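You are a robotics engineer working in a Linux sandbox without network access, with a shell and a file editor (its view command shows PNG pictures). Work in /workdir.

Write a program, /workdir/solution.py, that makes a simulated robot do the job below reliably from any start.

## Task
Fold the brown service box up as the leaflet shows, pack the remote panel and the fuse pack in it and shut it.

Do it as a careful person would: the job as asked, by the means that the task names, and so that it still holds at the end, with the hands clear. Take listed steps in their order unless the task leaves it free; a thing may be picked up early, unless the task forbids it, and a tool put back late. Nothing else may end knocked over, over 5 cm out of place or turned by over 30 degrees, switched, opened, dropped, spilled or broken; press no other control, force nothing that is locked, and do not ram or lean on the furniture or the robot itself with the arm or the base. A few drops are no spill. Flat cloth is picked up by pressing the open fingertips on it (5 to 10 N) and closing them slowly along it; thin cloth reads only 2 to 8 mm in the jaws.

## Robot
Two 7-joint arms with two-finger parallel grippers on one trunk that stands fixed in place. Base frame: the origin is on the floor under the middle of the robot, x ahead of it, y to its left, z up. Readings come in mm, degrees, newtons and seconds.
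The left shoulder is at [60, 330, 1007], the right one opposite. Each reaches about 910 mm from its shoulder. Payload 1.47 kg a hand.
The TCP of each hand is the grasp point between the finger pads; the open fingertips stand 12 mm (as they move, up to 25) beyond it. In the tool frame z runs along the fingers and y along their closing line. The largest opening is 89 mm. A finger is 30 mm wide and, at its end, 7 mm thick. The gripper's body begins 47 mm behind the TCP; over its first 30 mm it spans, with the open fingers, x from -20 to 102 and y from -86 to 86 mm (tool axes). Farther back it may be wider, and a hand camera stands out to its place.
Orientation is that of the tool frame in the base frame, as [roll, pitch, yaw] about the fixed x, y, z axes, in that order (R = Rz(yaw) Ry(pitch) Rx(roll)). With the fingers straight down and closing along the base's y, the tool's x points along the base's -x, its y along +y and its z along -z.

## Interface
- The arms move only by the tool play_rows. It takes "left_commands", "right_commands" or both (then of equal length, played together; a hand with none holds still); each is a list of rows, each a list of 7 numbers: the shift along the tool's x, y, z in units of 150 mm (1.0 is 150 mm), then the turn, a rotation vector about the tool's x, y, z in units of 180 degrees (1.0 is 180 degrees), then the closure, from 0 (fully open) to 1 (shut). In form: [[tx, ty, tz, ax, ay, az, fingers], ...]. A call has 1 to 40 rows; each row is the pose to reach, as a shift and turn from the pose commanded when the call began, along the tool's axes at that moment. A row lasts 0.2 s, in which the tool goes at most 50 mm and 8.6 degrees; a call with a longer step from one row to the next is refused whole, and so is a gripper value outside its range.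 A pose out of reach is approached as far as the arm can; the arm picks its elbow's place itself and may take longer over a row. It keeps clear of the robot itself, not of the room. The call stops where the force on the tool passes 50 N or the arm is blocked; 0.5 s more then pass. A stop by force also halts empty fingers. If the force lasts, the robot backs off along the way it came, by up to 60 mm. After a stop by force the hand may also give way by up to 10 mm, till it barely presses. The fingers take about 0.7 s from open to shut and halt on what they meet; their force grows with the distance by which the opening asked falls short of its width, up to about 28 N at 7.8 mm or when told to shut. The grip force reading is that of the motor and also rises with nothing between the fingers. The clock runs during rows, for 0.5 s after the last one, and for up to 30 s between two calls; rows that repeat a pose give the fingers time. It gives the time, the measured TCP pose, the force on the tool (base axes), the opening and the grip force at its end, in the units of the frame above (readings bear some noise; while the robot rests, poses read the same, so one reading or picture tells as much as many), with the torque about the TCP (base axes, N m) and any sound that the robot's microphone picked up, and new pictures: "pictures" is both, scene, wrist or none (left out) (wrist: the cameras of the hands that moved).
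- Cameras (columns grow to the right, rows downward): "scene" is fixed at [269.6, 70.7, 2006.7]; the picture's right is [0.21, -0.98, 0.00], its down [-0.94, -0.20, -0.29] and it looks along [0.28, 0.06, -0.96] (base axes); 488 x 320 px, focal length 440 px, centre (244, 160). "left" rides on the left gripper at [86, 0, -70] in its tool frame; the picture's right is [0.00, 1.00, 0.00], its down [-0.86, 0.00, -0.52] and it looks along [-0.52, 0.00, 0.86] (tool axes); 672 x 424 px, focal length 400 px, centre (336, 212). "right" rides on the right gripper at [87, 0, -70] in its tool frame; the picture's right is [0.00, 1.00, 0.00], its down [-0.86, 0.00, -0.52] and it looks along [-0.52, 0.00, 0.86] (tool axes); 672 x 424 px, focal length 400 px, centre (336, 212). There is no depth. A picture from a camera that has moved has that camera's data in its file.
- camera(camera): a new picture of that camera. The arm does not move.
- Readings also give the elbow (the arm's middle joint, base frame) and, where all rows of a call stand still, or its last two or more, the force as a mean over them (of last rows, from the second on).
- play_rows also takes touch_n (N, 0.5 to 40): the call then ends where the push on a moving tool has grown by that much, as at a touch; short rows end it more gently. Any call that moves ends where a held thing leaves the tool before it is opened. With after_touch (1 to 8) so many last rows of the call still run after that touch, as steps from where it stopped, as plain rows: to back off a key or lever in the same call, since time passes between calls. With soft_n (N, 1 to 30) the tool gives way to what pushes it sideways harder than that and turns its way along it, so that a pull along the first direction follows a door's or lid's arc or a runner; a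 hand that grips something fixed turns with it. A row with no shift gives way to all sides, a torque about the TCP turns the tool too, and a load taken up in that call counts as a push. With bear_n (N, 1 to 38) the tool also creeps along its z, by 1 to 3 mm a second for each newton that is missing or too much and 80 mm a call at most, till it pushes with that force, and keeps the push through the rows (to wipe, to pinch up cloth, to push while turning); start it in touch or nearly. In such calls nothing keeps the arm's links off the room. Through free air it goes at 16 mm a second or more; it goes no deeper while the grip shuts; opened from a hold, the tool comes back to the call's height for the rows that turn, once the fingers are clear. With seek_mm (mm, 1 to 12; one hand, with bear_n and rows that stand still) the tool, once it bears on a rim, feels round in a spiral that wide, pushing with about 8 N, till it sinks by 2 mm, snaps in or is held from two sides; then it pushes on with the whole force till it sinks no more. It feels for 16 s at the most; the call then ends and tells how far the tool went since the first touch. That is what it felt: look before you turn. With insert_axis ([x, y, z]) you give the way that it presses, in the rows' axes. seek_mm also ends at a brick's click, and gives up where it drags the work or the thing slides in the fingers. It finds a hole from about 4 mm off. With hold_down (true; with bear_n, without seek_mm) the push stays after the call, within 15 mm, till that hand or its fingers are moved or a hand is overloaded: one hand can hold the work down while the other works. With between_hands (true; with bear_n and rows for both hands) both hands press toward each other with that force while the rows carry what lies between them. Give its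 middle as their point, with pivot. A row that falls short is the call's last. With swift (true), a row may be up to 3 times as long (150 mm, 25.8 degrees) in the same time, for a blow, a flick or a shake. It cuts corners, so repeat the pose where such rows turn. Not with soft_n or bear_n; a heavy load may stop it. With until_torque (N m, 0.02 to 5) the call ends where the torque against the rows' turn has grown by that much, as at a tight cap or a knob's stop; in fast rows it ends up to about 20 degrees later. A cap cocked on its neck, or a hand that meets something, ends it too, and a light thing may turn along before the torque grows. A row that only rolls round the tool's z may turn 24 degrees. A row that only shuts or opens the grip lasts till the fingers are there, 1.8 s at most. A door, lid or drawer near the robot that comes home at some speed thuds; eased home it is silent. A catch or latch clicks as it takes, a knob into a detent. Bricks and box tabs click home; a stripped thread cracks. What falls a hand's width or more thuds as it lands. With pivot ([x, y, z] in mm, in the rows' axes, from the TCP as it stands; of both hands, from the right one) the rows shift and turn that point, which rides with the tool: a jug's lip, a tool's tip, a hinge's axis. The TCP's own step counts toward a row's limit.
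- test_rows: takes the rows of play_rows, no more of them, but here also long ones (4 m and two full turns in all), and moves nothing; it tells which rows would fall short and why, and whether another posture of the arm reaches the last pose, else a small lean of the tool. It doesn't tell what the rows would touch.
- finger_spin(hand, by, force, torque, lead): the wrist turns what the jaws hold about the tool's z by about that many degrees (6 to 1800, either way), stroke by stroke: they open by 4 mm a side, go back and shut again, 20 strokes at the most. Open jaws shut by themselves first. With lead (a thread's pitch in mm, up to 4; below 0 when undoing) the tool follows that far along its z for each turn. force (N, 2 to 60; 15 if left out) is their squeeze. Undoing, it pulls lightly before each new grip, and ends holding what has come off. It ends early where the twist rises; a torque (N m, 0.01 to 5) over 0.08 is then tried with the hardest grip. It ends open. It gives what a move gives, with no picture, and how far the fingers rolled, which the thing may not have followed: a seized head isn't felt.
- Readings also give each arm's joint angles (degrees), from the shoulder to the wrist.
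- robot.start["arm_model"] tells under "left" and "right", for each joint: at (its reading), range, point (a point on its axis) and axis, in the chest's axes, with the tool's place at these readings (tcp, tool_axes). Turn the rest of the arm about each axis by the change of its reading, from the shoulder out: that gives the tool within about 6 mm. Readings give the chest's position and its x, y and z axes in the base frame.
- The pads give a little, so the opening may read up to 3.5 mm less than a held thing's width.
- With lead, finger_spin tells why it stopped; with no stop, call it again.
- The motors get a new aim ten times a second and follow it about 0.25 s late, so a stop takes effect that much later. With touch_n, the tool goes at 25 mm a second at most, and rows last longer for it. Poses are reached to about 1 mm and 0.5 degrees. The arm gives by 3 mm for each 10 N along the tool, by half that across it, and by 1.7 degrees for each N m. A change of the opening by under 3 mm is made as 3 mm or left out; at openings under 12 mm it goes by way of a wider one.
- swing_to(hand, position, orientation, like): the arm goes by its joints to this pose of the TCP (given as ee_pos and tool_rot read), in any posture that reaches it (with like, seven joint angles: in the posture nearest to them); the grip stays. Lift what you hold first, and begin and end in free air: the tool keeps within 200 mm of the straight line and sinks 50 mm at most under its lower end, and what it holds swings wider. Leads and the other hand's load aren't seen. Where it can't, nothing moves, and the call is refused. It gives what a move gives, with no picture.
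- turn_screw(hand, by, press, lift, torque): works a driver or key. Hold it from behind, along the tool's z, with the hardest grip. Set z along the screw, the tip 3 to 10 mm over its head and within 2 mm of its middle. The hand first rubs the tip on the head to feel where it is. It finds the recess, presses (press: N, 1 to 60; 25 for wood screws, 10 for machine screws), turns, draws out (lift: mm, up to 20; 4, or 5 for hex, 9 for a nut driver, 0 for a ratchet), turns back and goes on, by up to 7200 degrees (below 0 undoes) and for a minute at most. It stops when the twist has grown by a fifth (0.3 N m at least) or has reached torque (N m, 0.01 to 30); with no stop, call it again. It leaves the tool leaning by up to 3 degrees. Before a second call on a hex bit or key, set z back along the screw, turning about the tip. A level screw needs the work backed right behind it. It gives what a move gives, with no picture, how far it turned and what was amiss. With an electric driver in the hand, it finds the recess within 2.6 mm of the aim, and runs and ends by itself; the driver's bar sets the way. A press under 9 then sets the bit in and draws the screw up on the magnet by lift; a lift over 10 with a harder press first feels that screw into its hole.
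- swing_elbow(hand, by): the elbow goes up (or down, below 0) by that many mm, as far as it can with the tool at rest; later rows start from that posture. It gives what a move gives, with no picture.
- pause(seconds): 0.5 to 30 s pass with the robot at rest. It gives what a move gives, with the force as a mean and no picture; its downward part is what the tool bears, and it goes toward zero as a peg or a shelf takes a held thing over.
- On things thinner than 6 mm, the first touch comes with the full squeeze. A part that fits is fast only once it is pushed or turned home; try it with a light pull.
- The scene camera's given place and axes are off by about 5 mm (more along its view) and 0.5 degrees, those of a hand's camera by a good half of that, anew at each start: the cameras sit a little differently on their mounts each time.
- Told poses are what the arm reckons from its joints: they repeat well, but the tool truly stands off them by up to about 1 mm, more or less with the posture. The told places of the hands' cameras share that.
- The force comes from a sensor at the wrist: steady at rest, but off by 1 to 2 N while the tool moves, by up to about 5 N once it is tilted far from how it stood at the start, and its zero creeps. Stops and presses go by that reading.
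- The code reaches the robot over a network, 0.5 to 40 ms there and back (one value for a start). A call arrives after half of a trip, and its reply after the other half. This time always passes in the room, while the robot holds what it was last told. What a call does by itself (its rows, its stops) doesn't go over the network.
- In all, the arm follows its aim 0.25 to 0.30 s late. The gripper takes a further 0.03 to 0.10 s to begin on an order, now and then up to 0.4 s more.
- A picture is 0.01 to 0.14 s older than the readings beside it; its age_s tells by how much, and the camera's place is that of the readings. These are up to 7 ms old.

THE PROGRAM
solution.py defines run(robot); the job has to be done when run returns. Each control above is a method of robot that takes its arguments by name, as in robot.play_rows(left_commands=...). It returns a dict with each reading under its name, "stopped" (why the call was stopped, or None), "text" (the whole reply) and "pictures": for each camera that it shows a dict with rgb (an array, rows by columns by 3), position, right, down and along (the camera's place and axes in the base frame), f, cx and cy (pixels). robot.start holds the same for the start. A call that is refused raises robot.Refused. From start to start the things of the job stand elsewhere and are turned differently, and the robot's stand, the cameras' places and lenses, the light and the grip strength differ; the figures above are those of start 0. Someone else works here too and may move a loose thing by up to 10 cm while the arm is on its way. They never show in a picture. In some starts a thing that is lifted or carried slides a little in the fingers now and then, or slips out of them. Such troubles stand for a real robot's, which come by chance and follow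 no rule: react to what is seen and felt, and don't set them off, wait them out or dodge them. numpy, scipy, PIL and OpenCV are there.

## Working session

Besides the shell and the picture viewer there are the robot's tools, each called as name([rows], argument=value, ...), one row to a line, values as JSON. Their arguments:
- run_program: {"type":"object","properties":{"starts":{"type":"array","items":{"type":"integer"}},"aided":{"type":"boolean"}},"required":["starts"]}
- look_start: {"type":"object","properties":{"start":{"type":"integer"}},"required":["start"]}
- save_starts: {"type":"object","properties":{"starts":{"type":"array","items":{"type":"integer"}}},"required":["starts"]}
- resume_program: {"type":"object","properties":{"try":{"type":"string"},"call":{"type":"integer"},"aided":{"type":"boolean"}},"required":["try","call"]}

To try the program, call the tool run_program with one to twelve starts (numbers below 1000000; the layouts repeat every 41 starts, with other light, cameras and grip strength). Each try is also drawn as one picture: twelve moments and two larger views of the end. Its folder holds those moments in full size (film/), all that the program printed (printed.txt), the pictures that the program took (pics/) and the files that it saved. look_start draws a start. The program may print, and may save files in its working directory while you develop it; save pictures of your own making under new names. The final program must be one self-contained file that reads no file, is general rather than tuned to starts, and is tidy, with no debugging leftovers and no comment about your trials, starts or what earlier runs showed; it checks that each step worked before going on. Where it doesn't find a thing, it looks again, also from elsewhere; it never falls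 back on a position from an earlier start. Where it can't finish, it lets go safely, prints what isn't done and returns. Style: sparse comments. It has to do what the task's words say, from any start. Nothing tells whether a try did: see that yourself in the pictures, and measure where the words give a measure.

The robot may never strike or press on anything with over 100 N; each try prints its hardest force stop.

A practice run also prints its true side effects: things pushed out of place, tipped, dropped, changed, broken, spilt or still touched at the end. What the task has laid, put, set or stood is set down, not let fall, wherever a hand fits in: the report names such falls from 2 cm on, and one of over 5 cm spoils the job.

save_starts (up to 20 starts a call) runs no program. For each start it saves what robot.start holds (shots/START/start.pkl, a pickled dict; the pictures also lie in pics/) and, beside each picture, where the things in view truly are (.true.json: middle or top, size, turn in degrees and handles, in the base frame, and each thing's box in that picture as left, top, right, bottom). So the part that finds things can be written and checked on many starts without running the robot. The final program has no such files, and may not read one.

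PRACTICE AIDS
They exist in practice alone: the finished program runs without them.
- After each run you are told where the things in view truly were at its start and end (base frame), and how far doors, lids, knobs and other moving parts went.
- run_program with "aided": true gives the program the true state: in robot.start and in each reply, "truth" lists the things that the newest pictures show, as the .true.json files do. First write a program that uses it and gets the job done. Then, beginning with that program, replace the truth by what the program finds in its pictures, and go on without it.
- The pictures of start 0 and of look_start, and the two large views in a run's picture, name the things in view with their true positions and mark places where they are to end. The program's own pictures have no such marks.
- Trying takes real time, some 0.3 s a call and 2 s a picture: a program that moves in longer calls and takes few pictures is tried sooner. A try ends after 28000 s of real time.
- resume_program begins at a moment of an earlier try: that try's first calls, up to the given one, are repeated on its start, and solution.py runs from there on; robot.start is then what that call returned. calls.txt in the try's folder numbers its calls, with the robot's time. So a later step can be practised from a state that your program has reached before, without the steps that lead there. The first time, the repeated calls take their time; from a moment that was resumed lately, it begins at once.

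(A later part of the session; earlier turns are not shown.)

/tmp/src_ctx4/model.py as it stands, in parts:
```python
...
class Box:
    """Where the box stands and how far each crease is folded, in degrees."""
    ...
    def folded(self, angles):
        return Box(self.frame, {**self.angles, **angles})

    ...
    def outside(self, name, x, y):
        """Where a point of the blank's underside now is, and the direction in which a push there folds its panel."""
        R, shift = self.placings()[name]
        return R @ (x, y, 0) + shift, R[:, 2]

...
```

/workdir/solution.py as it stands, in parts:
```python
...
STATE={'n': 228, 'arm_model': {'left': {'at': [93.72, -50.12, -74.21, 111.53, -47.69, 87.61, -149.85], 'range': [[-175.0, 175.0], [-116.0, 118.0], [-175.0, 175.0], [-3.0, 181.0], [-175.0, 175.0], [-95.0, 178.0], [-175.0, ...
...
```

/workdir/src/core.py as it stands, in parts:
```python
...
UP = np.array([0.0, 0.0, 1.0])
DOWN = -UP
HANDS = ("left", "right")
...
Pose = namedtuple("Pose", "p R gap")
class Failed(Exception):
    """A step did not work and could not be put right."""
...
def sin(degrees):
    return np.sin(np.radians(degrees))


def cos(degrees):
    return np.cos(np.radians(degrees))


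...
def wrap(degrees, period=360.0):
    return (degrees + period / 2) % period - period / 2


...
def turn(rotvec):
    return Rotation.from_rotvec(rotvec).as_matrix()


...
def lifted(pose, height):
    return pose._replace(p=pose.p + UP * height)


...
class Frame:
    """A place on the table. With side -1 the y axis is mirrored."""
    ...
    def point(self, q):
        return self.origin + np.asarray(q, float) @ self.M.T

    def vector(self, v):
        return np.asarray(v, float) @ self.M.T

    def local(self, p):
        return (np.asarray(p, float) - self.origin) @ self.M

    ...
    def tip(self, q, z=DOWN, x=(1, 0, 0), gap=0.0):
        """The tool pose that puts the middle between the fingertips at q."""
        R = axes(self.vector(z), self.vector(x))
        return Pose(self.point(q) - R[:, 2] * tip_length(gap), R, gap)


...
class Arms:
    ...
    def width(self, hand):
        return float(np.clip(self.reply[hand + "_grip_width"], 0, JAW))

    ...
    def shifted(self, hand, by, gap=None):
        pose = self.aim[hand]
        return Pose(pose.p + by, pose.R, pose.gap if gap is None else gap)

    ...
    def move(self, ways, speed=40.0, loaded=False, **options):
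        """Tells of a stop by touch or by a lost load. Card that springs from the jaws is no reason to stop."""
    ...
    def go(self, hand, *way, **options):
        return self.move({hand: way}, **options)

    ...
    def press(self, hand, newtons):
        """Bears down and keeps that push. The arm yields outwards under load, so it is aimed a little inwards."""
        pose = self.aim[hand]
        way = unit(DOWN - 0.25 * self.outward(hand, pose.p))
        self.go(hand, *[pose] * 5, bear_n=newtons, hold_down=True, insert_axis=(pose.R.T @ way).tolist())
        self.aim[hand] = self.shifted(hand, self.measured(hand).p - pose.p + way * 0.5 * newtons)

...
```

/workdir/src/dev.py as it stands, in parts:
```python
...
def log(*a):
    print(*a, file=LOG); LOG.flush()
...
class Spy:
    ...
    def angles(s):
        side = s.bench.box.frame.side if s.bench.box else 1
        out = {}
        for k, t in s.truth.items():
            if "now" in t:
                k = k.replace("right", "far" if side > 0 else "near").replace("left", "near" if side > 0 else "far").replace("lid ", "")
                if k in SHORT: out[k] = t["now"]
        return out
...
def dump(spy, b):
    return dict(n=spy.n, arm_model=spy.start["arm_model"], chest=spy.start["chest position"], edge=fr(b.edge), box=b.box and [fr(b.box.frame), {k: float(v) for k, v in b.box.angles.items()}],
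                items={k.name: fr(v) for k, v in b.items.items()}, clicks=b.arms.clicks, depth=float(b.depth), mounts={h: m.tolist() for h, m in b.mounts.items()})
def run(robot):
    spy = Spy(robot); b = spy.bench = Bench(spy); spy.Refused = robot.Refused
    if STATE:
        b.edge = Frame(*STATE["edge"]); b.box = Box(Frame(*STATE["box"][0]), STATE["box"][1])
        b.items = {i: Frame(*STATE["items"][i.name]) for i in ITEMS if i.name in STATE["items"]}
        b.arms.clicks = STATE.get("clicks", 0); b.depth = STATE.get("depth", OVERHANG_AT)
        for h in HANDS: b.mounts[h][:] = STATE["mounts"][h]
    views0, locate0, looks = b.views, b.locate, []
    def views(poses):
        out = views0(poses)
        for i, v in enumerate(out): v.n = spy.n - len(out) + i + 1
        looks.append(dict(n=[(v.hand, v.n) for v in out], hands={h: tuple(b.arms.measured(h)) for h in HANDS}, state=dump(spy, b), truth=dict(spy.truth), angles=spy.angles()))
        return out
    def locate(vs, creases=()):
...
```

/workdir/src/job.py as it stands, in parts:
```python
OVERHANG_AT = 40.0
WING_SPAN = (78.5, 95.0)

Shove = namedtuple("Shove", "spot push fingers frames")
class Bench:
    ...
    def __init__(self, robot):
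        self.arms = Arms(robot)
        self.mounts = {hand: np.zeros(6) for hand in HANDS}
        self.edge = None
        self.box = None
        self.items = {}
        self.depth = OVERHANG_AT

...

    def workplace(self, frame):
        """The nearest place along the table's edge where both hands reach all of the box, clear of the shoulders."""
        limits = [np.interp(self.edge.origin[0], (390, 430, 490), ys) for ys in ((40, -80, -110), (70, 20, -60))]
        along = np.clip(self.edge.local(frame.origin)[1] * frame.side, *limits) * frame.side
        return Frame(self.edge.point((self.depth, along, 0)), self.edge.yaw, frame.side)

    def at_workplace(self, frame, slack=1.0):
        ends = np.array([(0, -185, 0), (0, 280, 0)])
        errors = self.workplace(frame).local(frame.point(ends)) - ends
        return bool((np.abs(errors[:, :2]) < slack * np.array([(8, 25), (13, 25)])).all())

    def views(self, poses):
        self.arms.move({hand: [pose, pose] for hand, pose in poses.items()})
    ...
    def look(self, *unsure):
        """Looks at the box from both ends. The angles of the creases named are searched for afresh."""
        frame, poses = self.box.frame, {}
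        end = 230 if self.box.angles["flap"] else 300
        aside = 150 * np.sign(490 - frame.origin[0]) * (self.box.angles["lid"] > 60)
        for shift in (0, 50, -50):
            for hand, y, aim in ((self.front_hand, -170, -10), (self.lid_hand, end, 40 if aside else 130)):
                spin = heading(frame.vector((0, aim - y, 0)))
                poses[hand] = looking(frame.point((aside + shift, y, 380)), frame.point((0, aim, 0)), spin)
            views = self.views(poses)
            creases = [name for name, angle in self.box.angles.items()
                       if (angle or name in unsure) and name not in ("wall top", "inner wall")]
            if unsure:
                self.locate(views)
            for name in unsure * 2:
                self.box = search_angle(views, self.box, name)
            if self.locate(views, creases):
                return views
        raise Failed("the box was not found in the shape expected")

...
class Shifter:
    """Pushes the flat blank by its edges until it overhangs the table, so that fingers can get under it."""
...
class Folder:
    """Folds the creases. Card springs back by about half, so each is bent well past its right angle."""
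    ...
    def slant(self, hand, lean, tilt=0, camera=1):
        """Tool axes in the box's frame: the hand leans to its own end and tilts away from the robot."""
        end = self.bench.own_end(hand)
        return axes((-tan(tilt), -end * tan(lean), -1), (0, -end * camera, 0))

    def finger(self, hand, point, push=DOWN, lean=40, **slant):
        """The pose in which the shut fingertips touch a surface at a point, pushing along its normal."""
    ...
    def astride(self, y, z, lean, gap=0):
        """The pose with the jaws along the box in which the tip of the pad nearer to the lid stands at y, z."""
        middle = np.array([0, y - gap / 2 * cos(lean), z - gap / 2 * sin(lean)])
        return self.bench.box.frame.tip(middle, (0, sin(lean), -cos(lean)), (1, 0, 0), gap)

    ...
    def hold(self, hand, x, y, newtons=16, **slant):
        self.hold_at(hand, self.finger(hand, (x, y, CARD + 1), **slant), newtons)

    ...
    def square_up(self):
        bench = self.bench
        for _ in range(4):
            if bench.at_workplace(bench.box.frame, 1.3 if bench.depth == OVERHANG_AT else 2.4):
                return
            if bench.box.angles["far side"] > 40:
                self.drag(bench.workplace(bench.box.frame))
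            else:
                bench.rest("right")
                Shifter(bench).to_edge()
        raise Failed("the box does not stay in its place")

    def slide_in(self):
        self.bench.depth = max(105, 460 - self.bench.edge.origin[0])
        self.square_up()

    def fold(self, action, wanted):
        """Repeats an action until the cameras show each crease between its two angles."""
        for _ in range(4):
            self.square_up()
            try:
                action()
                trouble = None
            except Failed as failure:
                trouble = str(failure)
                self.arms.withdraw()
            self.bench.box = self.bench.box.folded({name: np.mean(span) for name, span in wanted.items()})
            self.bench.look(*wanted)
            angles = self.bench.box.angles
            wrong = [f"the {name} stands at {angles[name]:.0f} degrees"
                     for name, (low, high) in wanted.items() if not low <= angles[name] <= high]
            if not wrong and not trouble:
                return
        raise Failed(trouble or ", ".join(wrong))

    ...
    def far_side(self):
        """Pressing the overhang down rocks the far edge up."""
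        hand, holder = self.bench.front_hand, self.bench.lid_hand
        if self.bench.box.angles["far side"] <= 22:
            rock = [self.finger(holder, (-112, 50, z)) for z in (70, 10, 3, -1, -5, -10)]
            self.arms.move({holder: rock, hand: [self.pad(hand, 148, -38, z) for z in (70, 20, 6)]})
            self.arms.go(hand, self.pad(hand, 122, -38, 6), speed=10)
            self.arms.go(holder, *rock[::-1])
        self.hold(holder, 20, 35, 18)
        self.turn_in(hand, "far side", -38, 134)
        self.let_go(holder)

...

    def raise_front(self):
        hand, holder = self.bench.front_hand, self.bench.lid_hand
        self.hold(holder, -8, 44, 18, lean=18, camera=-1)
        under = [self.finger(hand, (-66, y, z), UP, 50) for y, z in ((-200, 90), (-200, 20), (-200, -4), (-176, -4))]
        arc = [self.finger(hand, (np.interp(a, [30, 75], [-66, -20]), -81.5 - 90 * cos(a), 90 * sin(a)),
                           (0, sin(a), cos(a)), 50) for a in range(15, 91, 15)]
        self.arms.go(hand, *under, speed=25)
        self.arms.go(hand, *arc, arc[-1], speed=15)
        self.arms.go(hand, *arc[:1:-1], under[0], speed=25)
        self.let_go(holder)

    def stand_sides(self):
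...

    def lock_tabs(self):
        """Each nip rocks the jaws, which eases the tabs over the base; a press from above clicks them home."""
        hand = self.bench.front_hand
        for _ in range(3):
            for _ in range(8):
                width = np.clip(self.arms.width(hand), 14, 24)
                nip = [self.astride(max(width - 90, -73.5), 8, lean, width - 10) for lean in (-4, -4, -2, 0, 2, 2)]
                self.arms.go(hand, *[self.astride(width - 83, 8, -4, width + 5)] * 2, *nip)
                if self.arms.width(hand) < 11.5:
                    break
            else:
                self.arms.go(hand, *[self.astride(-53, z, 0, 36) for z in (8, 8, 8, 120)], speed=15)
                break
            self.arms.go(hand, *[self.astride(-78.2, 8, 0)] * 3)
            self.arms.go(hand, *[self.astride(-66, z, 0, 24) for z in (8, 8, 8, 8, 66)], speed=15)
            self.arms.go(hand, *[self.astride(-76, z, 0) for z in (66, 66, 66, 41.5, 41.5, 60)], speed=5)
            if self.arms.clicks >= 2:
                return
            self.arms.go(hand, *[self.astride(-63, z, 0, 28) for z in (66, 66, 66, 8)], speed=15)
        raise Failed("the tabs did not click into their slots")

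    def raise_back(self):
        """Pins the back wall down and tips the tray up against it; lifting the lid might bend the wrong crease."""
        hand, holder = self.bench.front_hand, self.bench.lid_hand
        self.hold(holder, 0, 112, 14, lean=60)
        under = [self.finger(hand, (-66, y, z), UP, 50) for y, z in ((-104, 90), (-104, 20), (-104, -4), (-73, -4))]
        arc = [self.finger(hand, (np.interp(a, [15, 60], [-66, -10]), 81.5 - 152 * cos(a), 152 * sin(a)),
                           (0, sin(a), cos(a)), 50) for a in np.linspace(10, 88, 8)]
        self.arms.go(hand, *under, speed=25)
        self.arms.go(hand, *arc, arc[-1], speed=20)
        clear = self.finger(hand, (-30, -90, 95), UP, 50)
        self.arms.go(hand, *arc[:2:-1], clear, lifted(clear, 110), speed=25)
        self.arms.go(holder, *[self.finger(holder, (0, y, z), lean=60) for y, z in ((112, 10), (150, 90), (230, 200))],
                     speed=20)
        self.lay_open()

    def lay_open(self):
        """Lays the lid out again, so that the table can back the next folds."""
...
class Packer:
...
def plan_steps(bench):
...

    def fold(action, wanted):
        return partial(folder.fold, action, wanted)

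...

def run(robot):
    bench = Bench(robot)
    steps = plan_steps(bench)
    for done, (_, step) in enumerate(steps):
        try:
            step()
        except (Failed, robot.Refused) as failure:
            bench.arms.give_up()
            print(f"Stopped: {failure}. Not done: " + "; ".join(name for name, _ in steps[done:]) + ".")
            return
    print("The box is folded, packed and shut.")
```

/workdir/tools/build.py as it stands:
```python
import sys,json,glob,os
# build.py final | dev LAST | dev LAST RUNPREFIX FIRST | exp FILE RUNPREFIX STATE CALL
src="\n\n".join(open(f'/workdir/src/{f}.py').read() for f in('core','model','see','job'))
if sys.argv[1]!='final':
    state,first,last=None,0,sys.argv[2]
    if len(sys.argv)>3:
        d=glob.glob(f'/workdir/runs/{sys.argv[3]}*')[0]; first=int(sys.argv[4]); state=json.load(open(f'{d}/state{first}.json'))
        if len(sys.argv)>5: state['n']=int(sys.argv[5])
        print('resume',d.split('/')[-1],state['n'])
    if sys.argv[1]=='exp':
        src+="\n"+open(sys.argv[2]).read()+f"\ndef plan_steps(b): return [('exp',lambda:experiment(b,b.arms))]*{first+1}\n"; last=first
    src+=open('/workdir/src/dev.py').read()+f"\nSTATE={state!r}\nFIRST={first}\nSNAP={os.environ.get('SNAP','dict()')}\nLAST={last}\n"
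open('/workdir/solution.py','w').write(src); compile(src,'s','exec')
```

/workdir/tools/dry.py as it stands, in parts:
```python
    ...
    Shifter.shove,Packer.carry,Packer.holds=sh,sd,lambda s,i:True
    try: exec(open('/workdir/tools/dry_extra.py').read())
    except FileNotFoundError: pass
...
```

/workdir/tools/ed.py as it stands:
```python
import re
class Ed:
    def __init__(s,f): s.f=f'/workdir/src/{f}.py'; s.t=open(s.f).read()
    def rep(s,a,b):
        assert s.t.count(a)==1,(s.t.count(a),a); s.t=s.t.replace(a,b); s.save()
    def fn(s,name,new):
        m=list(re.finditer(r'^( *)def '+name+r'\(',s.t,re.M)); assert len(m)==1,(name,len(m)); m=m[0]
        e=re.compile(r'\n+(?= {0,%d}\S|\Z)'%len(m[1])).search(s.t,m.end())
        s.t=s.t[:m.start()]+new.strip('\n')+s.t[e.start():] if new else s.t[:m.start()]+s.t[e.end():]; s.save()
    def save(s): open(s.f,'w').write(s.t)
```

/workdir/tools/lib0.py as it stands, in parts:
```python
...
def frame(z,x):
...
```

resume_program(try="044_start40", call=228, aided=true)

```text
start 40: the program ran to its end; ended at 562 s after 10 calls; force stops 0; side effects: service box front is still touched; service box inner is still touched; service box right back ear is still touched; service box left back ear is still touched; picture: runs/045_start40/film.png
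truly, at the start (base frame, mm): brown service box middle [580.0, 190.0, 741.0], turned -32.0 degrees; remote panel middle [600.0, -40.0, 751.0], turned 106.0 degrees; brown service box inside top [581.0, 191.0, 743.0], turned -32.0 degrees; fuse pack middle [700.0, -103.0, 752.0], turned 171.0 degrees; brown service box left back ear middle [545.0, 335.0, 741.0], turned to 0.0 degrees (shut 90.0, open 0.0); brown service box left lid wing middle [608.0, 419.0, 741.0], turned to 0.0 degrees (shut 90.0, open 0.0); brown service box left side middle [489.0, 245.0, 741.0], turned to -0.0 degrees (shut 90.0, open 0.0); brown service box back wall middle [635.0, 280.0, 741.0], turned to -0.0 degrees (shut 90.0, open 0.0); brown service box inner wall middle [495.0, 52.0, 741.0], turned to 0.0 degrees (shut 90.0, open 0.0); brown service box lid middle [688.0, 366.0, 741.0], turned to 0.0 degrees (shut 90.0, open 0.0); brown service box right front ear middle [614.0, 43.0, 741.0], turned to -0.0 degrees (shut 90.0, open 0.0); brown service box wall top middle [510.0, 75.0, 741.0], turned to -0.0 degrees (shut 90.0, open 0.0); brown service box front wall middle [524.0, 99.0, 741.0], turned to -0.0 degrees (shut 90.0, open 0.0); brown service box lid flap middle [739.0, 448.0, 741.0], turned to 0.0 degrees (shut 90.0, open 0.0); brown service box left front ear middle [433.0, 154.0, 741.0], turned to -0.0 degrees (shut 90.0, open 0.0); brown service box right back ear middle [725.0, 224.0, 741.0], turned to 0.0 degrees (shut 90.0, open 0.0)
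truly, at the end (base frame, mm): brown service box middle [465.0, -54.0, 741.0], turned -3.0 degrees; brown service box inside top [465.0, -53.0, 743.0], turned -3.0 degrees; fuse pack middle [664.0, -322.0, 752.0], turned 91.0 degrees; brown service box inner wall middle [461.0, -129.0, 768.0], turned to 104.6 degrees (shut 90.0, open 0.0); brown service box front wall middle [461.0, -136.0, 766.0], turned to 90.0 degrees (shut 90.0, open 0.0); brown service box wall top middle [461.0, -132.0, 791.0], turned to 75.7 degrees (shut 90.0, open 0.0); brown service box left front ear middle [410.0, -130.0, 765.0], turned to 89.6 degrees (shut 90.0, open 0.0); brown service box right front ear middle [513.0, -135.0, 765.0], turned to 89.6 degrees (shut 90.0, open 0.0); brown service box back wall middle [470.0, 52.0, 741.0], turned to 0.0 degrees (shut 90.0, open 0.0); brown service box left back ear middle [415.0, 29.0, 765.0], turned to 85.2 degrees (shut 90.0, open 0.0); brown service box right back ear middle [522.0, 24.0, 765.0], turned to 84.4 degrees (shut 90.0, open 0.0); brown service box left side middle [384.0, -51.0, 766.0], turned to 91.6 degrees (shut 90.0, open 0.0); brown service box right side middle [545.0, -58.0, 766.0], turned to 91.6 degrees (shut 90.0, open 0.0); brown service box lid middle [474.0, 153.0, 742.0], turned to -0.0 degrees (shut 90.0, open 0.0); brown service box left lid wing middle [379.0, 160.0, 742.0], turned to 1.0 degrees (shut 90.0, open 0.0); brown service box right lid wing middle [570.0, 151.0, 742.0], turned to 0.0 degrees (shut 90.0, open 0.0)
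truly, parts that move: brown service box left back ear turns from 90 (shut) to 0 (open) degrees: 0 at the start, -0.8 to 160.4 on the way, 85.2 at the end; brown service box left lid wing turns from 90 (shut) to 0 (open) degrees: 0 at the start, 0 to 1 on the way, 1 at the end; brown service box left side turns from 90 (shut) to 0 (open) degrees: -0 at the start, -0.3 to 134.6 on the way, 91.6 at the end; brown service box back wall turns from 90 (shut) to 0 (open) degrees: -0 at the start, -0.1 to 0.6 on the way, 0 at the end; brown service box inner wall turns from 90 (shut) to 0 (open) degrees: 0 at the start, 0 to 111 on the way, 104.6 at the end; brown service box lid turns from 90 (shut) to 0 (open) degrees: 0 at the start, 0 to 0.1 on the way, -0 at the end; brown service box right front ear turns from 90 (shut) to 0 (open) degrees: -0 at the start, -0.4 to 162.1 on the way, 89.6 at the end; brown service box wall top turns from 90 (shut) to 0 (open) degrees: -0 at the start, -0.1 to 93.3 on the way, 75.7 at the end
```

```bash
cd /workdir && tools/lg 045
```

```text
== 10 exp (call 228)
229 experiment r(0 -80 10) g10 F(-2 -4 3) G17 iw=110 fw=90 wt=70 Nfe=90 Ffe=90 Nbe=84 Fbe=84 Ns=92 Fs=92 
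230 experiment r(0 -80 9) g12 F(-2 -4 5) G20 
231 experiment r(0 -81 9) g14 F(-4 -5 7) G26 
232 experiment r(1 -82 8) g16 F(-2 -5 8) G26 iw=108 wt=72 
233 experiment r(1 -83 7) g18 F(-3 -3 7) G23 
234 experiment r(0 -81 7) g13 F(-1 -5 4) G24 
235 experiment r(-1 -80 8) g9 F(0 -3 0) G27 
236 experiment r(-1 -79 6) g9 F(-5 -7 11) G26 
237 experiment r(-1 -79 6) g9 F(-9 -7 21) G28 iw=106 wt=74 Nbe=85 
238 experiment r(-0 -79 4) g9 F(-11 -9 29) G27 iw=105 wt=76 
== 11 END (call 238)
```

```bash
cd /workdir && cat > /tmp/x.py <<'E'
def experiment(b, arms):
    f=Folder(b); h=b.front_hand
    arms.aim[h]=f.astride(-78.2,8,0)
    def show():
        a=arms.robot.angles(); log('   ',a['front wall'],a['wall top'],a['inner wall'],'tabY %.1f z %.1f'%tuple(b.box.folded(a).outside('inner wall',0,-186.5)[0][1:]),arms.width(h))
    def pose(lean,gap,z):
        y=-82.9+42*sin(lean)*1+15/2
        return b.box.frame.tip((0,y,z),(0,sin(lean),-cos(lean)),(1,0,0),gap)
    show()
    arms.go(h,*[pose(-9,0,8)]*3); show()
    arms.go(h,*[pose(-9,15,8)]*3); show()
    for lean in (-7,-6,-5,-4,-3,-2,-1,0):
        arms.go(h,*[pose(lean+d,15,5-lean/3) for d in (.67,.33,0)]); show()
    arms.go(h,*[f.astride(-66,z,0,24) for z in (8,8,8,8)]); show()
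E
python3 tools/build.py exp /tmp/x.py 044_start40 10 228
```

```text
resume 044_start40 228
```

resume_program(try="044_start40", call=228, aided=true)

```text
start 40: the program ran to its end; ended at 563 s after 11 calls; force stops 0; side effects: service box is still touched; service box right back ear is still touched; service box left back ear is still touched; picture: runs/046_start40/film.png
truly, at the start (base frame, mm): brown service box middle [580.0, 190.0, 741.0], turned -32.0 degrees; remote panel middle [600.0, -40.0, 751.0], turned 106.0 degrees; brown service box inside top [581.0, 191.0, 743.0], turned -32.0 degrees; fuse pack middle [700.0, -103.0, 752.0], turned 171.0 degrees; brown service box left back ear middle [545.0, 335.0, 741.0], turned to 0.0 degrees (shut 90.0, open 0.0); brown service box left lid wing middle [608.0, 419.0, 741.0], turned to 0.0 degrees (shut 90.0, open 0.0); brown service box left side middle [489.0, 245.0, 741.0], turned to -0.0 degrees (shut 90.0, open 0.0); brown service box back wall middle [635.0, 280.0, 741.0], turned to -0.0 degrees (shut 90.0, open 0.0); brown service box inner wall middle [495.0, 52.0, 741.0], turned to 0.0 degrees (shut 90.0, open 0.0); brown service box lid middle [688.0, 366.0, 741.0], turned to 0.0 degrees (shut 90.0, open 0.0); brown service box right front ear middle [614.0, 43.0, 741.0], turned to -0.0 degrees (shut 90.0, open 0.0); brown service box wall top middle [510.0, 75.0, 741.0], turned to -0.0 degrees (shut 90.0, open 0.0); brown service box front wall middle [524.0, 99.0, 741.0], turned to -0.0 degrees (shut 90.0, open 0.0); brown service box lid flap middle [739.0, 448.0, 741.0], turned to 0.0 degrees (shut 90.0, open 0.0); brown service box left front ear middle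 [433.0, 154.0, 741.0], turned to -0.0 degrees (shut 90.0, open 0.0); brown service box right back ear middle [725.0, 224.0, 741.0], turned to 0.0 degrees (shut 90.0, open 0.0)
truly, at the end (base frame, mm): brown service box middle [465.0, -55.0, 741.0], turned -2.0 degrees; brown service box inside top [465.0, -53.0, 743.0], turned -2.0 degrees; fuse pack middle [664.0, -322.0, 752.0], turned 91.0 degrees; brown service box front wall middle [462.0, -136.0, 766.0], turned to 90.3 degrees (shut 90.0, open 0.0); brown service box inner wall middle [462.0, -129.0, 768.0], turned to 106.7 degrees (shut 90.0, open 0.0); brown service box wall top middle [462.0, -133.0, 792.0], turned to 72.1 degrees (shut 90.0, open 0.0); brown service box back wall middle [469.0, 51.0, 742.0], turned to 0.1 degrees (shut 90.0, open 0.0); brown service box left back ear middle [415.0, 28.0, 765.0], turned to 84.5 degrees (shut 90.0, open 0.0); brown service box right back ear middle [522.0, 24.0, 765.0], turned to 84.6 degrees (shut 90.0, open 0.0); brown service box left side middle [385.0, -52.0, 766.0], turned to 91.6 degrees (shut 90.0, open 0.0); brown service box right side middle [546.0, -58.0, 766.0], turned to 91.6 degrees (shut 90.0, open 0.0); brown service box lid middle [473.0, 152.0, 742.0], turned to -0.2 degrees (shut 90.0, open 0.0); brown service box left lid wing middle [378.0, 159.0, 742.0], turned to 1.0 degrees (shut 90.0, open 0.0); brown service box right lid wing middle [569.0, 152.0, 742.0], turned to 0.0 degrees (shut 90.0, open 0.0); brown service box lid flap middle [477.0, 249.0, 742.0], turned to 0.0 degrees (shut 90.0, open 0.0)
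truly, parts that move: brown service box left back ear turns from 90 (shut) to 0 (open) degrees: 0 at the start, 0 to 86.2 on the way, 84.5 at the end; brown service box left lid wing turns from 90 (shut) to 0 (open) degrees: 0 at the start, 0 to 1 on the way, 1 at the end; brown service box left side turns from 90 (shut) to 0 (open) degrees: -0 at the start, -0 to 91.6 on the way, 91.6 at the end; brown service box back wall turns from 90 (shut) to 0 (open) degrees: -0 at the start, -0 to 1.5 on the way, 0.1 at the end; brown service box inner wall turns from 90 (shut) to 0 (open) degrees: 0 at the start, 0 to 110.8 on the way, 106.7 at the end; brown service box lid turns from 90 (shut) to 0 (open) degrees: 0 at the start, -0.2 to 0 on the way, -0.2 at the end; brown service box right front ear turns from 90 (shut) to 0 (open) degrees: -0 at the start, -0 to -0 on the way, -0 at the end; brown service box wall top turns from 90 (shut) to 0 (open) degrees: -0 at the start, -0 to 72.1 on the way, 72.1 at the end
```

```bash
cd /workdir && tools/lg 046
```

```text
== 10 exp (call 228)
    90.0 69.3 110.8 tabY -73.7 z 3.9 9.2
229 experiment r(1 -81 12) g13 F(-5 -3 6) G26 iw=109 fw=90 wt=71 Nbe=84 Fbe=85 Ns=92 Fs=92 
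    90.5 70.7 109.4 tabY -73.7 z 3.7 12.9
230 experiment r(1 -79 16) g15 Nbe=86 Fbe=86 right hand out of reach, approached as far as the arm can: row 1 (row 1: the arm can't take that pose from this posture; shor
    90.4 70.8 107.9 tabY -72.5 z 3.8 15.2
231 experiment r(-0 -80 3) g16 F(-4 -1 10) iw=107 Nbe=84 Fbe=85 
    90.5 71.4 107.4 tabY -72.5 z 3.7 15.5
232 experiment r(-0 -79 3) g16 F(-4 -2 10) 
    90.5 71.5 107.3 tabY -72.5 z 3.7 15.8
233 experiment r(-0 -79 2) g16 F(-2 -2 9) 
    90.5 71.5 107.2 tabY -72.4 z 3.7 15.8
234 experiment r(-0 -78 2) g16 F(-4 -1 10) 
    90.5 71.6 107.2 tabY -72.5 z 3.6 15.8
235 experiment r(-0 -77 1) g16 F(-3 -1 9) 
    90.5 71.6 107.1 tabY -72.4 z 3.6 15.8
236 experiment r(-0 -77 1) g16 F(-4 -2 10) 
    90.5 71.7 107.1 tabY -72.5 z 3.6 15.8
237 experiment r(-0 -77 1) g16 F(-4 -3 10) G3 
    90.4 71.8 106.9 tabY -72.4 z 3.6 16.5
238 experiment r(0 -77 1) g16 F(-3 -3 10) G4 
    90.4 72.0 106.8 tabY -72.5 z 3.6 16.5
239 experiment r(-1 -79 1) g25 
    90.3 72.1 106.7 tabY -72.5 z 3.6 24.8
== 11 END (call 239)
```

```bash
cd /workdir && grep -E "^230" runs/046_start40/log.txt; grep -E "^22[5-9]" runs/044_start40/log.txt | cut -c1-120; tail -5 runs/046_start40/calls.txt | cut -c1-200; cat > /tmp/x.py <<'E'
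def experiment(b, arms):
    f=Folder(b); h=b.front_hand
    arms.aim[h]=f.astride(-78.2,8,0)
    def show():
        a=arms.robot.angles(); log('   ',a['front wall'],a['wall top'],a['inner wall'],'tabY %.1f z %.1f'%tuple(b.box.folded(a).outside('inner wall',0,-186.5)[0][1:]),arms.width(h))
    def pose(lean,gap,z):
        return b.box.frame.tip((0,-78.2+21*sin(lean),z),(0,sin(lean),-cos(lean)),(1,0,0),gap)
    log(arms.reply[h+'_joint angles'])
    arms.go(h,*[pose(0,7,8)]*5); show()
    for z in (2,-2,-6):
        arms.go(h,*[pose(l,7,z) for l in (0,-3,-6,-3,0,2,0)]); show()
    arms.go(h,*[pose(0,7,6)]*3); show()
    arms.go(h,*[f.astride(-66,z,0,24) for z in (6,6,6,6)]); show()
E
python3 tools/build.py exp /tmp/x.py 044_start40 10 227
```

```text
230 experiment r(1 -79 16) g15 Nbe=86 Fbe=86 right hand out of reach, approached as far as the arm can: row 1 (row 1: the arm can't take that pose from this posture; short by 0.0 mm and 5.0 degrees)
225 roll_front r(1 -69 10) g33 F(-0 -3 4) G4 iw=56 Ffe=90 wt=93 fw=90 Nfe=90 
226 lock_tabs r(0 -76 10) g18 F(-2 -6 7) G11 iw=94 wt=75 
227 lock_tabs r(0 -79 9) g10 F(-2 -4 4) G16 iw=111 wt=69 
228 lock_tabs r(0 -79 9) g9 F(-0 -3 1) G16 
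229 lock_tabs r(0 -78 66) g24 Nbe=88 bw=6 iw=65 wt=52 fw=76 Fbe=88 tilt=6 
235 558.7 s play_rows
236 559.9 s play_rows
237 561.0 s play_rows
238 562.1 s play_rows
239 563.5 s play_rows
resume 044_start40 227
```

resume_program(try="044_start40", call=227, aided=true)

```text
start 40: the program ran to its end; ended at 558 s after 6 calls; force stops 0; side effects: service box right back ear is still touched; service box left back ear is still touched; picture: runs/047_start40/film.png
truly, at the start (base frame, mm): brown service box middle [580.0, 190.0, 741.0], turned -32.0 degrees; remote panel middle [600.0, -40.0, 751.0], turned 106.0 degrees; brown service box inside top [581.0, 191.0, 743.0], turned -32.0 degrees; fuse pack middle [700.0, -103.0, 752.0], turned 171.0 degrees; brown service box left back ear middle [545.0, 335.0, 741.0], turned to 0.0 degrees (shut 90.0, open 0.0); brown service box left lid wing middle [608.0, 419.0, 741.0], turned to 0.0 degrees (shut 90.0, open 0.0); brown service box left side middle [489.0, 245.0, 741.0], turned to -0.0 degrees (shut 90.0, open 0.0); brown service box back wall middle [635.0, 280.0, 741.0], turned to -0.0 degrees (shut 90.0, open 0.0); brown service box inner wall middle [495.0, 52.0, 741.0], turned to 0.0 degrees (shut 90.0, open 0.0); brown service box lid middle [688.0, 366.0, 741.0], turned to 0.0 degrees (shut 90.0, open 0.0); brown service box right front ear middle [614.0, 43.0, 741.0], turned to -0.0 degrees (shut 90.0, open 0.0); brown service box wall top middle [510.0, 75.0, 741.0], turned to -0.0 degrees (shut 90.0, open 0.0); brown service box front wall middle [524.0, 99.0, 741.0], turned to -0.0 degrees (shut 90.0, open 0.0); brown service box lid flap middle [739.0, 448.0, 741.0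], turned to 0.0 degrees (shut 90.0, open 0.0); brown service box left front ear middle [433.0, 154.0, 741.0], turned to -0.0 degrees (shut 90.0, open 0.0); brown service box right back ear middle [725.0, 224.0, 741.0], turned to 0.0 degrees (shut 90.0, open 0.0)
truly, at the end (base frame, mm): brown service box middle [465.0, -55.0, 741.0], turned -3.0 degrees; brown service box inside top [465.0, -53.0, 743.0], turned -3.0 degrees; fuse pack middle [664.0, -322.0, 752.0], turned 91.0 degrees; brown service box inner wall middle [461.0, -129.0, 768.0], turned to 104.2 degrees (shut 90.0, open 0.0); brown service box front wall middle [461.0, -136.0, 766.0], turned to 89.7 degrees (shut 90.0, open 0.0); brown service box wall top middle [461.0, -133.0, 791.0], turned to 74.7 degrees (shut 90.0, open 0.0); brown service box left front ear middle [410.0, -131.0, 765.0], turned to 89.6 degrees (shut 90.0, open 0.0); brown service box right front ear middle [513.0, -136.0, 765.0], turned to 89.6 degrees (shut 90.0, open 0.0); brown service box back wall middle [470.0, 51.0, 741.0], turned to 0.0 degrees (shut 90.0, open 0.0); brown service box left back ear middle [415.0, 28.0, 765.0], turned to 84.6 degrees (shut 90.0, open 0.0); brown service box right back ear middle [522.0, 24.0, 765.0], turned to 84.1 degrees (shut 90.0, open 0.0); brown service box left side middle [384.0, -51.0, 766.0], turned to 91.6 degrees (shut 90.0, open 0.0); brown service box right side middle [545.0, -59.0, 766.0], turned to 91.6 degrees (shut 90.0, open 0.0); brown service box lid middle [474.0, 152.0, 742.0], turned to -0.0 degrees (shut 90.0, open 0.0); brown service box left lid wing middle [379.0, 160.0, 742.0], turned to 1.0 degrees (shut 90.0, open 0.0); brown service box right lid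 wing middle [570.0, 151.0, 742.0], turned to 0.0 degrees (shut 90.0, open 0.0)
truly, parts that move: brown service box left back ear turns from 90 (shut) to 0 (open) degrees: 0 at the start, -0.8 to 160.4 on the way, 84.6 at the end; brown service box left lid wing turns from 90 (shut) to 0 (open) degrees: 0 at the start, 0 to 1 on the way, 1 at the end; brown service box left side turns from 90 (shut) to 0 (open) degrees: -0 at the start, -0.3 to 134.6 on the way, 91.6 at the end; brown service box back wall turns from 90 (shut) to 0 (open) degrees: -0 at the start, -0.1 to 0.9 on the way, 0 at the end; brown service box inner wall turns from 90 (shut) to 0 (open) degrees: 0 at the start, 0 to 111 on the way, 104.2 at the end; brown service box lid turns from 90 (shut) to 0 (open) degrees: 0 at the start, 0 to 0.1 on the way, -0 at the end; brown service box right front ear turns from 90 (shut) to 0 (open) degrees: -0 at the start, -0.4 to 162.1 on the way, 89.6 at the end; brown service box wall top turns from 90 (shut) to 0 (open) degrees: -0 at the start, -0.1 to 93.3 on the way, 74.7 at the end
```

```bash
cd /workdir && tools/lg 047
```

```text
== 10 exp (call 227)
[62.5, 19.1, -35.6, 133.3, 22.6, 32.6, 11.7]
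228 experiment r(-0 -80 9) g10 F(-2 -4 4) G16 iw=111 fw=90 wt=69 Nfe=90 Ffe=90 Nbe=84 Fbe=84 Ns=92 Fs=92 
    90.0 69.1 110.9 tabY -73.7 z 4.0 9.6
229 experiment r(1 -79 4) g10 F(-1 -5 6) G7 iw=107 wt=73 
    89.8 72.8 107.0 tabY -73.3 z 3.6 9.9
230 experiment r(1 -79 2) g11 F(-4 -6 10) G8 
    89.8 74.0 106.1 tabY -73.6 z 3.4 10.6
231 experiment r(1 -79 2) g11 F(-6 -8 18) G9 iw=105 wt=75 
    89.8 74.7 105.4 tabY -73.5 z 3.3 10.6
232 experiment r(0 -79 5) g11 F(-0 -3 -2) G8 
    89.8 74.7 105.3 tabY -73.5 z 3.3 10.6
233 experiment r(-0 -76 7) g24 
    89.7 74.7 104.2 tabY -72.5 z 3.4 23.8
== 11 END (call 233)
```

```bash
cd /workdir
cat > /tmp/e.py <<'E'
import sys; sys.path.insert(0,'/workdir/tools')
from ed import Ed
j=Ed('job')
j.rep('OVERHANG_AT = 40.0\n','')
j.rep('''WING_SPAN = (78.5, 95.0)
''','''# How far the middle of the base may lie behind the table's edge.
ROCKING, OVERHANGING, ANYWHERE, ON_TABLE = (40, 80), (40, 100), (40, 126), (105, 126)
''')
j.rep("self.depth = OVERHANG_AT","self.depths = ROCKING")
j.fn('workplace','''
    def workplace(self, frame):
        """The nearest place along the table's edge where both hands reach all of the box, clear of the shoulders."""
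        edge, (depth, along, _) = self.edge.origin[0], self.edge.local(frame.origin)
        depth = np.clip(np.clip(depth, 452 - edge, 525 - edge), *self.depths)
        limits = [np.interp(edge, (390, 430, 490), ys) for ys in ((40, -60, -110), (70, 20, -60))]
        along = np.clip(along * frame.side, *limits) * frame.side
        return Frame(self.edge.point((depth, along, 0)), self.edge.yaw, frame.side)
''')
j.fn('at_workplace','''
    def at_workplace(self, frame, slack=1.0):
        goal = self.workplace(frame)
        errors = *goal.local(frame.origin)[:2], wrap(frame.yaw - goal.yaw)
        return bool((np.abs(errors) < slack * np.array([11, 28, 5])).all())
''')
j.fn('drag','''
    def on_side(self, hand, frame, gap=0.0, **slant):
        """The pose with upright jaws astride a side that stands."""
        angles, R = self.bench.box.angles, self.slant(hand, 15, **slant)
        s, angle = (-1, angles["near side"]) if angles["near side"] > 40 else (1, angles["far side"])
        return frame.tip((s * (81.5 + 33 * cos(angle)), 5, 20), R[:, 2], R[:, 0], gap)

    def take(self, hand, grip):
        ajar = grip._replace(gap=44)
        self.arms.go(hand, lifted(ajar, 120), lifted(ajar, 40))
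        self.arms.go(hand, ajar, *[grip] * 4, speed=15)

    def release(self, hand, grip):
        ajar = grip._replace(gap=36)
        self.arms.go(hand, grip, *[ajar] * 4, lifted(ajar, 120), speed=20)

    def drag(self, goal):
        hand, box = self.bench.front_hand, self.bench.box
        self.take(hand, self.on_side(hand, box.frame))
        self.arms.go(hand, self.on_side(hand, goal), speed=15)
        self.release(hand, self.on_side(hand, goal))
        self.bench.box = Box(goal, box.angles)
        self.bench.look()

    def prop(self, x, y):
        """The lid hand tips the box up by a side, so that a finger of the other gets under its front end."""
        hand, holder, frame = self.bench.front_hand, self.bench.lid_hand, self.bench.box.frame
        taken = self.on_side(holder, frame, camera=-1)
        grip = taken._replace(p=taken.p + frame.vector((33 * cos(self.bench.box.angles["near side"]), 0, 0)))
        pivot, R = frame.point((0, 323, 0)), turn(np.cross(UP, frame.M[:, 1]) * 38 / (323 - y))
        under = [self.finger(hand, (x, y + dy, z), UP, 55) for dy, z in ((-28, 110), (-28, 40), (-20, 26), (10, 26))]
        self.take(holder, taken)
        self.arms.move({holder: [grip, Pose(pivot + R @ (grip.p - pivot), R @ grip.R, 0)], hand: under[:3]}, speed=25)
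        self.arms.go(hand, under[3], speed=10)
        return taken, grip
''')
j.rep("1.3 if bench.depth == OVERHANG_AT else 2.4","1.3 if bench.depths in (ROCKING, OVERHANGING) else 1.7")
j.fn('slide_in','')
j.rep("def fold(self, action, wanted):","def fold(self, depths, action, wanted):")
j.rep('''        for _ in range(4):
            self.square_up()''','''        self.bench.depths = depths
        for _ in range(4):
            self.square_up()''')
j.rep('''            rock = [self.finger(holder, (-112, 50, z)) for z in (70, 10, 3, -1, -5, -10)]
''','''            drop = np.interp(self.bench.edge.local(self.bench.box.frame.point((0, 40, 0)))[0], (40, 92), (12, 6))
            rock = [self.finger(holder, (-122, 40, z), lean=15) for z in (70, 10, 3, 0, -drop / 2, -drop)]
''')
j.fn('raise_front','''
    def raise_front(self):
        hand, holder = self.bench.front_hand, self.bench.lid_hand
        taken, grip = self.prop(-50, -186)
        arc = [self.finger(hand, (-50, -81.5 - 90 * cos(a), 90 * sin(a)), (0, sin(a), cos(a)), 52)
               for a in range(30, 91, 15)]
        self.arms.go(holder, lifted(grip, -2), speed=8)
        self.arms.go(hand, *arc, arc[-1], speed=15)
        self.arms.go(hand, *arc[::-1], *[self.finger(hand, (-50, -205, z), UP, 52) for z in (50, 110)], speed=25)
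        self.release(holder, taken)
''')
j.fn('lock_tabs','''
    def lock_tabs(self):
        """Rocking nips ease the tabs over the base, a stroke down sets them in their slots, a press clicks them home."""
        hand = self.bench.front_hand
        for _ in range(8):
            width = np.clip(self.arms.width(hand), 14, 24)
            nip = [self.astride(max(width - 90, -73.5), 8, lean, width - 10) for lean in (-4, -4, -2, 0, 2, 2)]
            self.arms.go(hand, *[self.astride(width - 83, 8, -4, width + 5)] * 2, *nip)
            if self.arms.width(hand) < 11.5:
                break
        else:
            self.arms.go(hand, *[self.astride(-53, z, 0, 36) for z in (8, 8, 8, 120)], speed=15)
            raise Failed("the inner wall does not go down")
        self.arms.go(hand, *[self.astride(-75 + lean / 3, z, lean, 6.5) for z, lean in (
            (8, 0), (8, 0), (8, 0), (8, 0), (4, -2), (2, -5), (1, -2), (0, 2), (-2, -2), (-2, -5), (-2, 0), (5, 0))])
        self.arms.go(hand, *[self.astride(-66, z, 0, 24) for z in (6, 6, 6, 6, 66)], speed=15)
        self.arms.go(hand, *[self.astride(-76, z, 0) for z in (66, 66, 66, 51)], speed=5)
        for newtons in (12, 22, 32):
            self.arms.press(hand, newtons)
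            if self.arms.clicks >= 2:
                return
        raise Failed("the tabs did not click into their slots")
''')
j.fn('raise_back','''
    def raise_back(self):
        """Pins the back wall down and tips the tray up against it; lifting the lid might bend the wrong crease."""
        hand, holder = self.bench.front_hand, self.bench.lid_hand
        if self.bench.box.angles["back wall"] < 20:
            self.prop(0, -83)
            self.release(holder, self.arms.shifted(holder, DOWN * 4))
            self.hold(holder, 0, 114, 14, lean=60)
            arc = [self.finger(hand, (0, 81.5 - 150 * cos(a), 150 * sin(a)), (0, sin(a), cos(a)), 52)
                   for a in np.linspace(18, 88, 8)]
            self.arms.go(hand, *arc, arc[-1], speed=20)
            self.arms.go(hand, *arc[:0:-1], *[self.finger(hand, (0, -90, z), UP, 52) for z in (80, 205)], speed=25)
            self.arms.go(holder, *[self.finger(holder, (0, y, z), lean=60) for y, z in (
                (114, 10), (150, 90), (230, 200))], speed=20)
        self.lay_open()
''')
a=j.t.index('    def fold(action, wanted):'); b=j.t.index('def run(robot)')
j.t=j.t[:a]+'''    def fold(depths, wanted, action, *arguments):
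        return partial(folder.fold, depths, partial(action, *arguments), wanted)

    def pair(name, span):
        return {"far " + name: span, "near " + name: span}

    sprung, upright, square = (52, 82), (80, 100), (78.5, 95)
    return [
        ("find the box", bench.survey),
        ("make room", packer.make_room),
        ("measure the left camera", partial(bench.calibrate, "left")),
        ("bring the box to the table's edge", Shifter(bench).to_edge),
        ("measure the right camera", partial(bench.calibrate, "right")),
        ("raise the far side", fold(ROCKING, {"far side": sprung}, folder.far_side)),
        ("raise the near side", fold(OVERHANGING, {"near side": sprung}, folder.near_side)),
        ("fold the front ears in", fold(ANYWHERE, pair("front ear", (58, 110)), folder.ears, -1)),
        ("fold the back ears in", fold(ANYWHERE, pair("back ear", (62, 110)), folder.ears, 1)),
        ("raise the front wall", fold(ANYWHERE, {"front wall": (28, 62)}, folder.raise_front)),
        ("roll it over the ears", fold(ANYWHERE, {"front wall": upright, **pair("side", upright)}, folder.roll_front)),
        ("raise the back wall", fold(ANYWHERE, {"back wall": (7, 28)}, folder.raise_back)),
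        ("fold the far wing in", fold(ANYWHERE, {"far wing": square}, folder.wing, "far wing")),
        ("fold the near wing in", fold(ON_TABLE, {"near wing": square}, folder.wing, "near wing")),
        ("fold the flap in", fold(ON_TABLE, {"flap": (50, 84)}, folder.flap)),
        ("pack the remote panel and the fuse pack", packer.pack),
        ("shut the lid", fold(ON_TABLE, {"lid": (86, 104), "back wall": upright}, folder.shut)),
        ("take the hands away", partial(bench.rest, *HANDS)),
    ]


'''+j.t[b:]; j.save()
j.rep('''        aside = 150 * np.sign(490 - frame.origin[0]) * (self.box.angles["lid"] > 60)
''','''        shut = self.box.angles["lid"] > 60
        aside = 150 * np.sign(510 - frame.origin[0]) if shut else max(470 - frame.origin[0], 0)
''')
j.rep("40 if aside else 130","40 if shut else 130")
d=Ed('dev')
d.rep("depth=float(b.depth)","depths=list(b.depths)")
d.rep('b.depth = STATE.get("depth", OVERHANG_AT)','b.depths = tuple(STATE.get("depths", ANYWHERE))')
E
python3 /tmp/e.py; sed -i 's/k in(1,16)/k in(1,15)/; s/k not in(13,) and //; s/k!=16/k!=15/' tools/sum
python3 tools/dry.py; python3 tools/plan.py 2>&1 | cut -c1-60 | awk '{printf "%s; ", $0}' | cut -c1-2500
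```

```text
490 191 calls 390 s  step:reach/hands/table 0:500/375/412 1:575/413/-4 2:499/700/265 3:628/278/-2 4:488/399/269 5:627/47/3 6:460/53/4 7:568/54/4 8:627/54/4 9:476/85/4 10:453/422/252 11:516/27/4 12:617/17/-7 13:549/18/-7 14:549/49/-7 15:572/314/-1 16:519/51/9 17:389/379/278
325 186 calls 386 s  step:reach/hands/table 0:500/375/359 1:425/413/-4 2:439/580/268 3:537/243/-2 4:430/445/268 5:514/47/3 6:492/53/4 7:519/54/4 8:497/54/4 9:419/85/4 10:419/422/249 11:509/27/4 12:552/17/-7 13:526/18/-7 14:526/49/-7 15:537/358/-1 16:520/51/9 17:515/379/245
0 ok edge 468/-2 s1 err 140 327 1 6 2s 2(0,324) 1(77,-166) 2; 1 ok edge 371/4 s-1 err 128 -272 17 3 0s; 2 ok edge 357/-6 s-1 err 71 -228 50 3 0s; 3 ok edge 373/-0 s-1 err 139 -287 20 4 0s; 4 ok edge 451/-1 s1 err 71 256 -7 4 0s; 5 ok edge 348/-0 s1 err 124 134 22 3 0s; 6 ok edge 502/3 s-1 err 108 -45 -23 4 0s; 7 ok edge 325/-1 s1 err 94 85 21 2 0s; 8 ok edge 372/-14 s-1 err -17 -233 29 3 0s; 9 ok edge 420/5 s-1 err 166 -267 -2 5 1s; 10 ok edge 341/2 s1 err 72 130 -12 3 0s; 11 ok edge 328/-4 s1 err 200 104 -1 4 0s; 12 ok edge 391/-6 s-1 err 56 -306 8 3 0s; 13 ok edge 440/5 s-1 err 48 -143 28 2 0s; 14 ok edge 444/6 s1 err 65 398 -9 3 0s; 15 ok edge 326/-2 s1 err 94 143 -13 3 0s; 16 ok edge 357/2 s-1 err 51 -347 17 3 0s; 17 ok edge 326/5 s1 err 85 253 22 4 0s; 18 ok edge 363/-2 s-1 err 154 -218 12 3 0s; 19 ok edge 477/4 s1 err 98 118 -2 3 0s; 20 ok edge 393/-0 s1 err 132 153 26 2 0s; 21 ok edge 323/-5 s-1 err 76 -322 -14 3 0s; 22 ok edge 437/5 s1 err 62 198 -7 2 0s; 23 ok edge 332/1 s-1 err 141 -243 -19 4 0s; 24 ok edge 321/5 s1 err 52 167 -26 2 0s; 25 ok edge 313/-0 s-1 err 66 -191 21 3 0s; 26 ok edge 398/4 s1 err 101 260 0 3 0s; 27 ok edge 479/5 s1 err 110 267 -6 3 0s; 28 ok edge 366/-4 s-1 err 128 -254 5 3 0s; 29 no edge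; 30 ok edge 376/3 s-1 err 136 -342 -28 4 0s; 31 ok edge 403/-5 s-1 err 104 -255 8 3 0s; 32 ok edge 441/7 s1 err 62 253 -26 3 0s; 33 ok edge 399/2 s1 err 84 216 -39 3 0s; 34 ok edge 471/4 s1 err 112 382 3 3 0s; 35 ok edge 492/1 s1 err 104 490 2 3 0s; 36 ok edge 322/-7 s-1 err 38 -183 -4 2 0s; 37 no edge; 38 ok edge 370/-1 s1 err 108 66 3 3 0s; 39 ok edge 369/5 s1 err 135 69 -20 3 0s; 40 ok edge 555/4 s1 err 35 236 36 5 1s; 
```

```bash
cd /workdir && python3 tools/build.py dev 99
```

```text
(no output)
```

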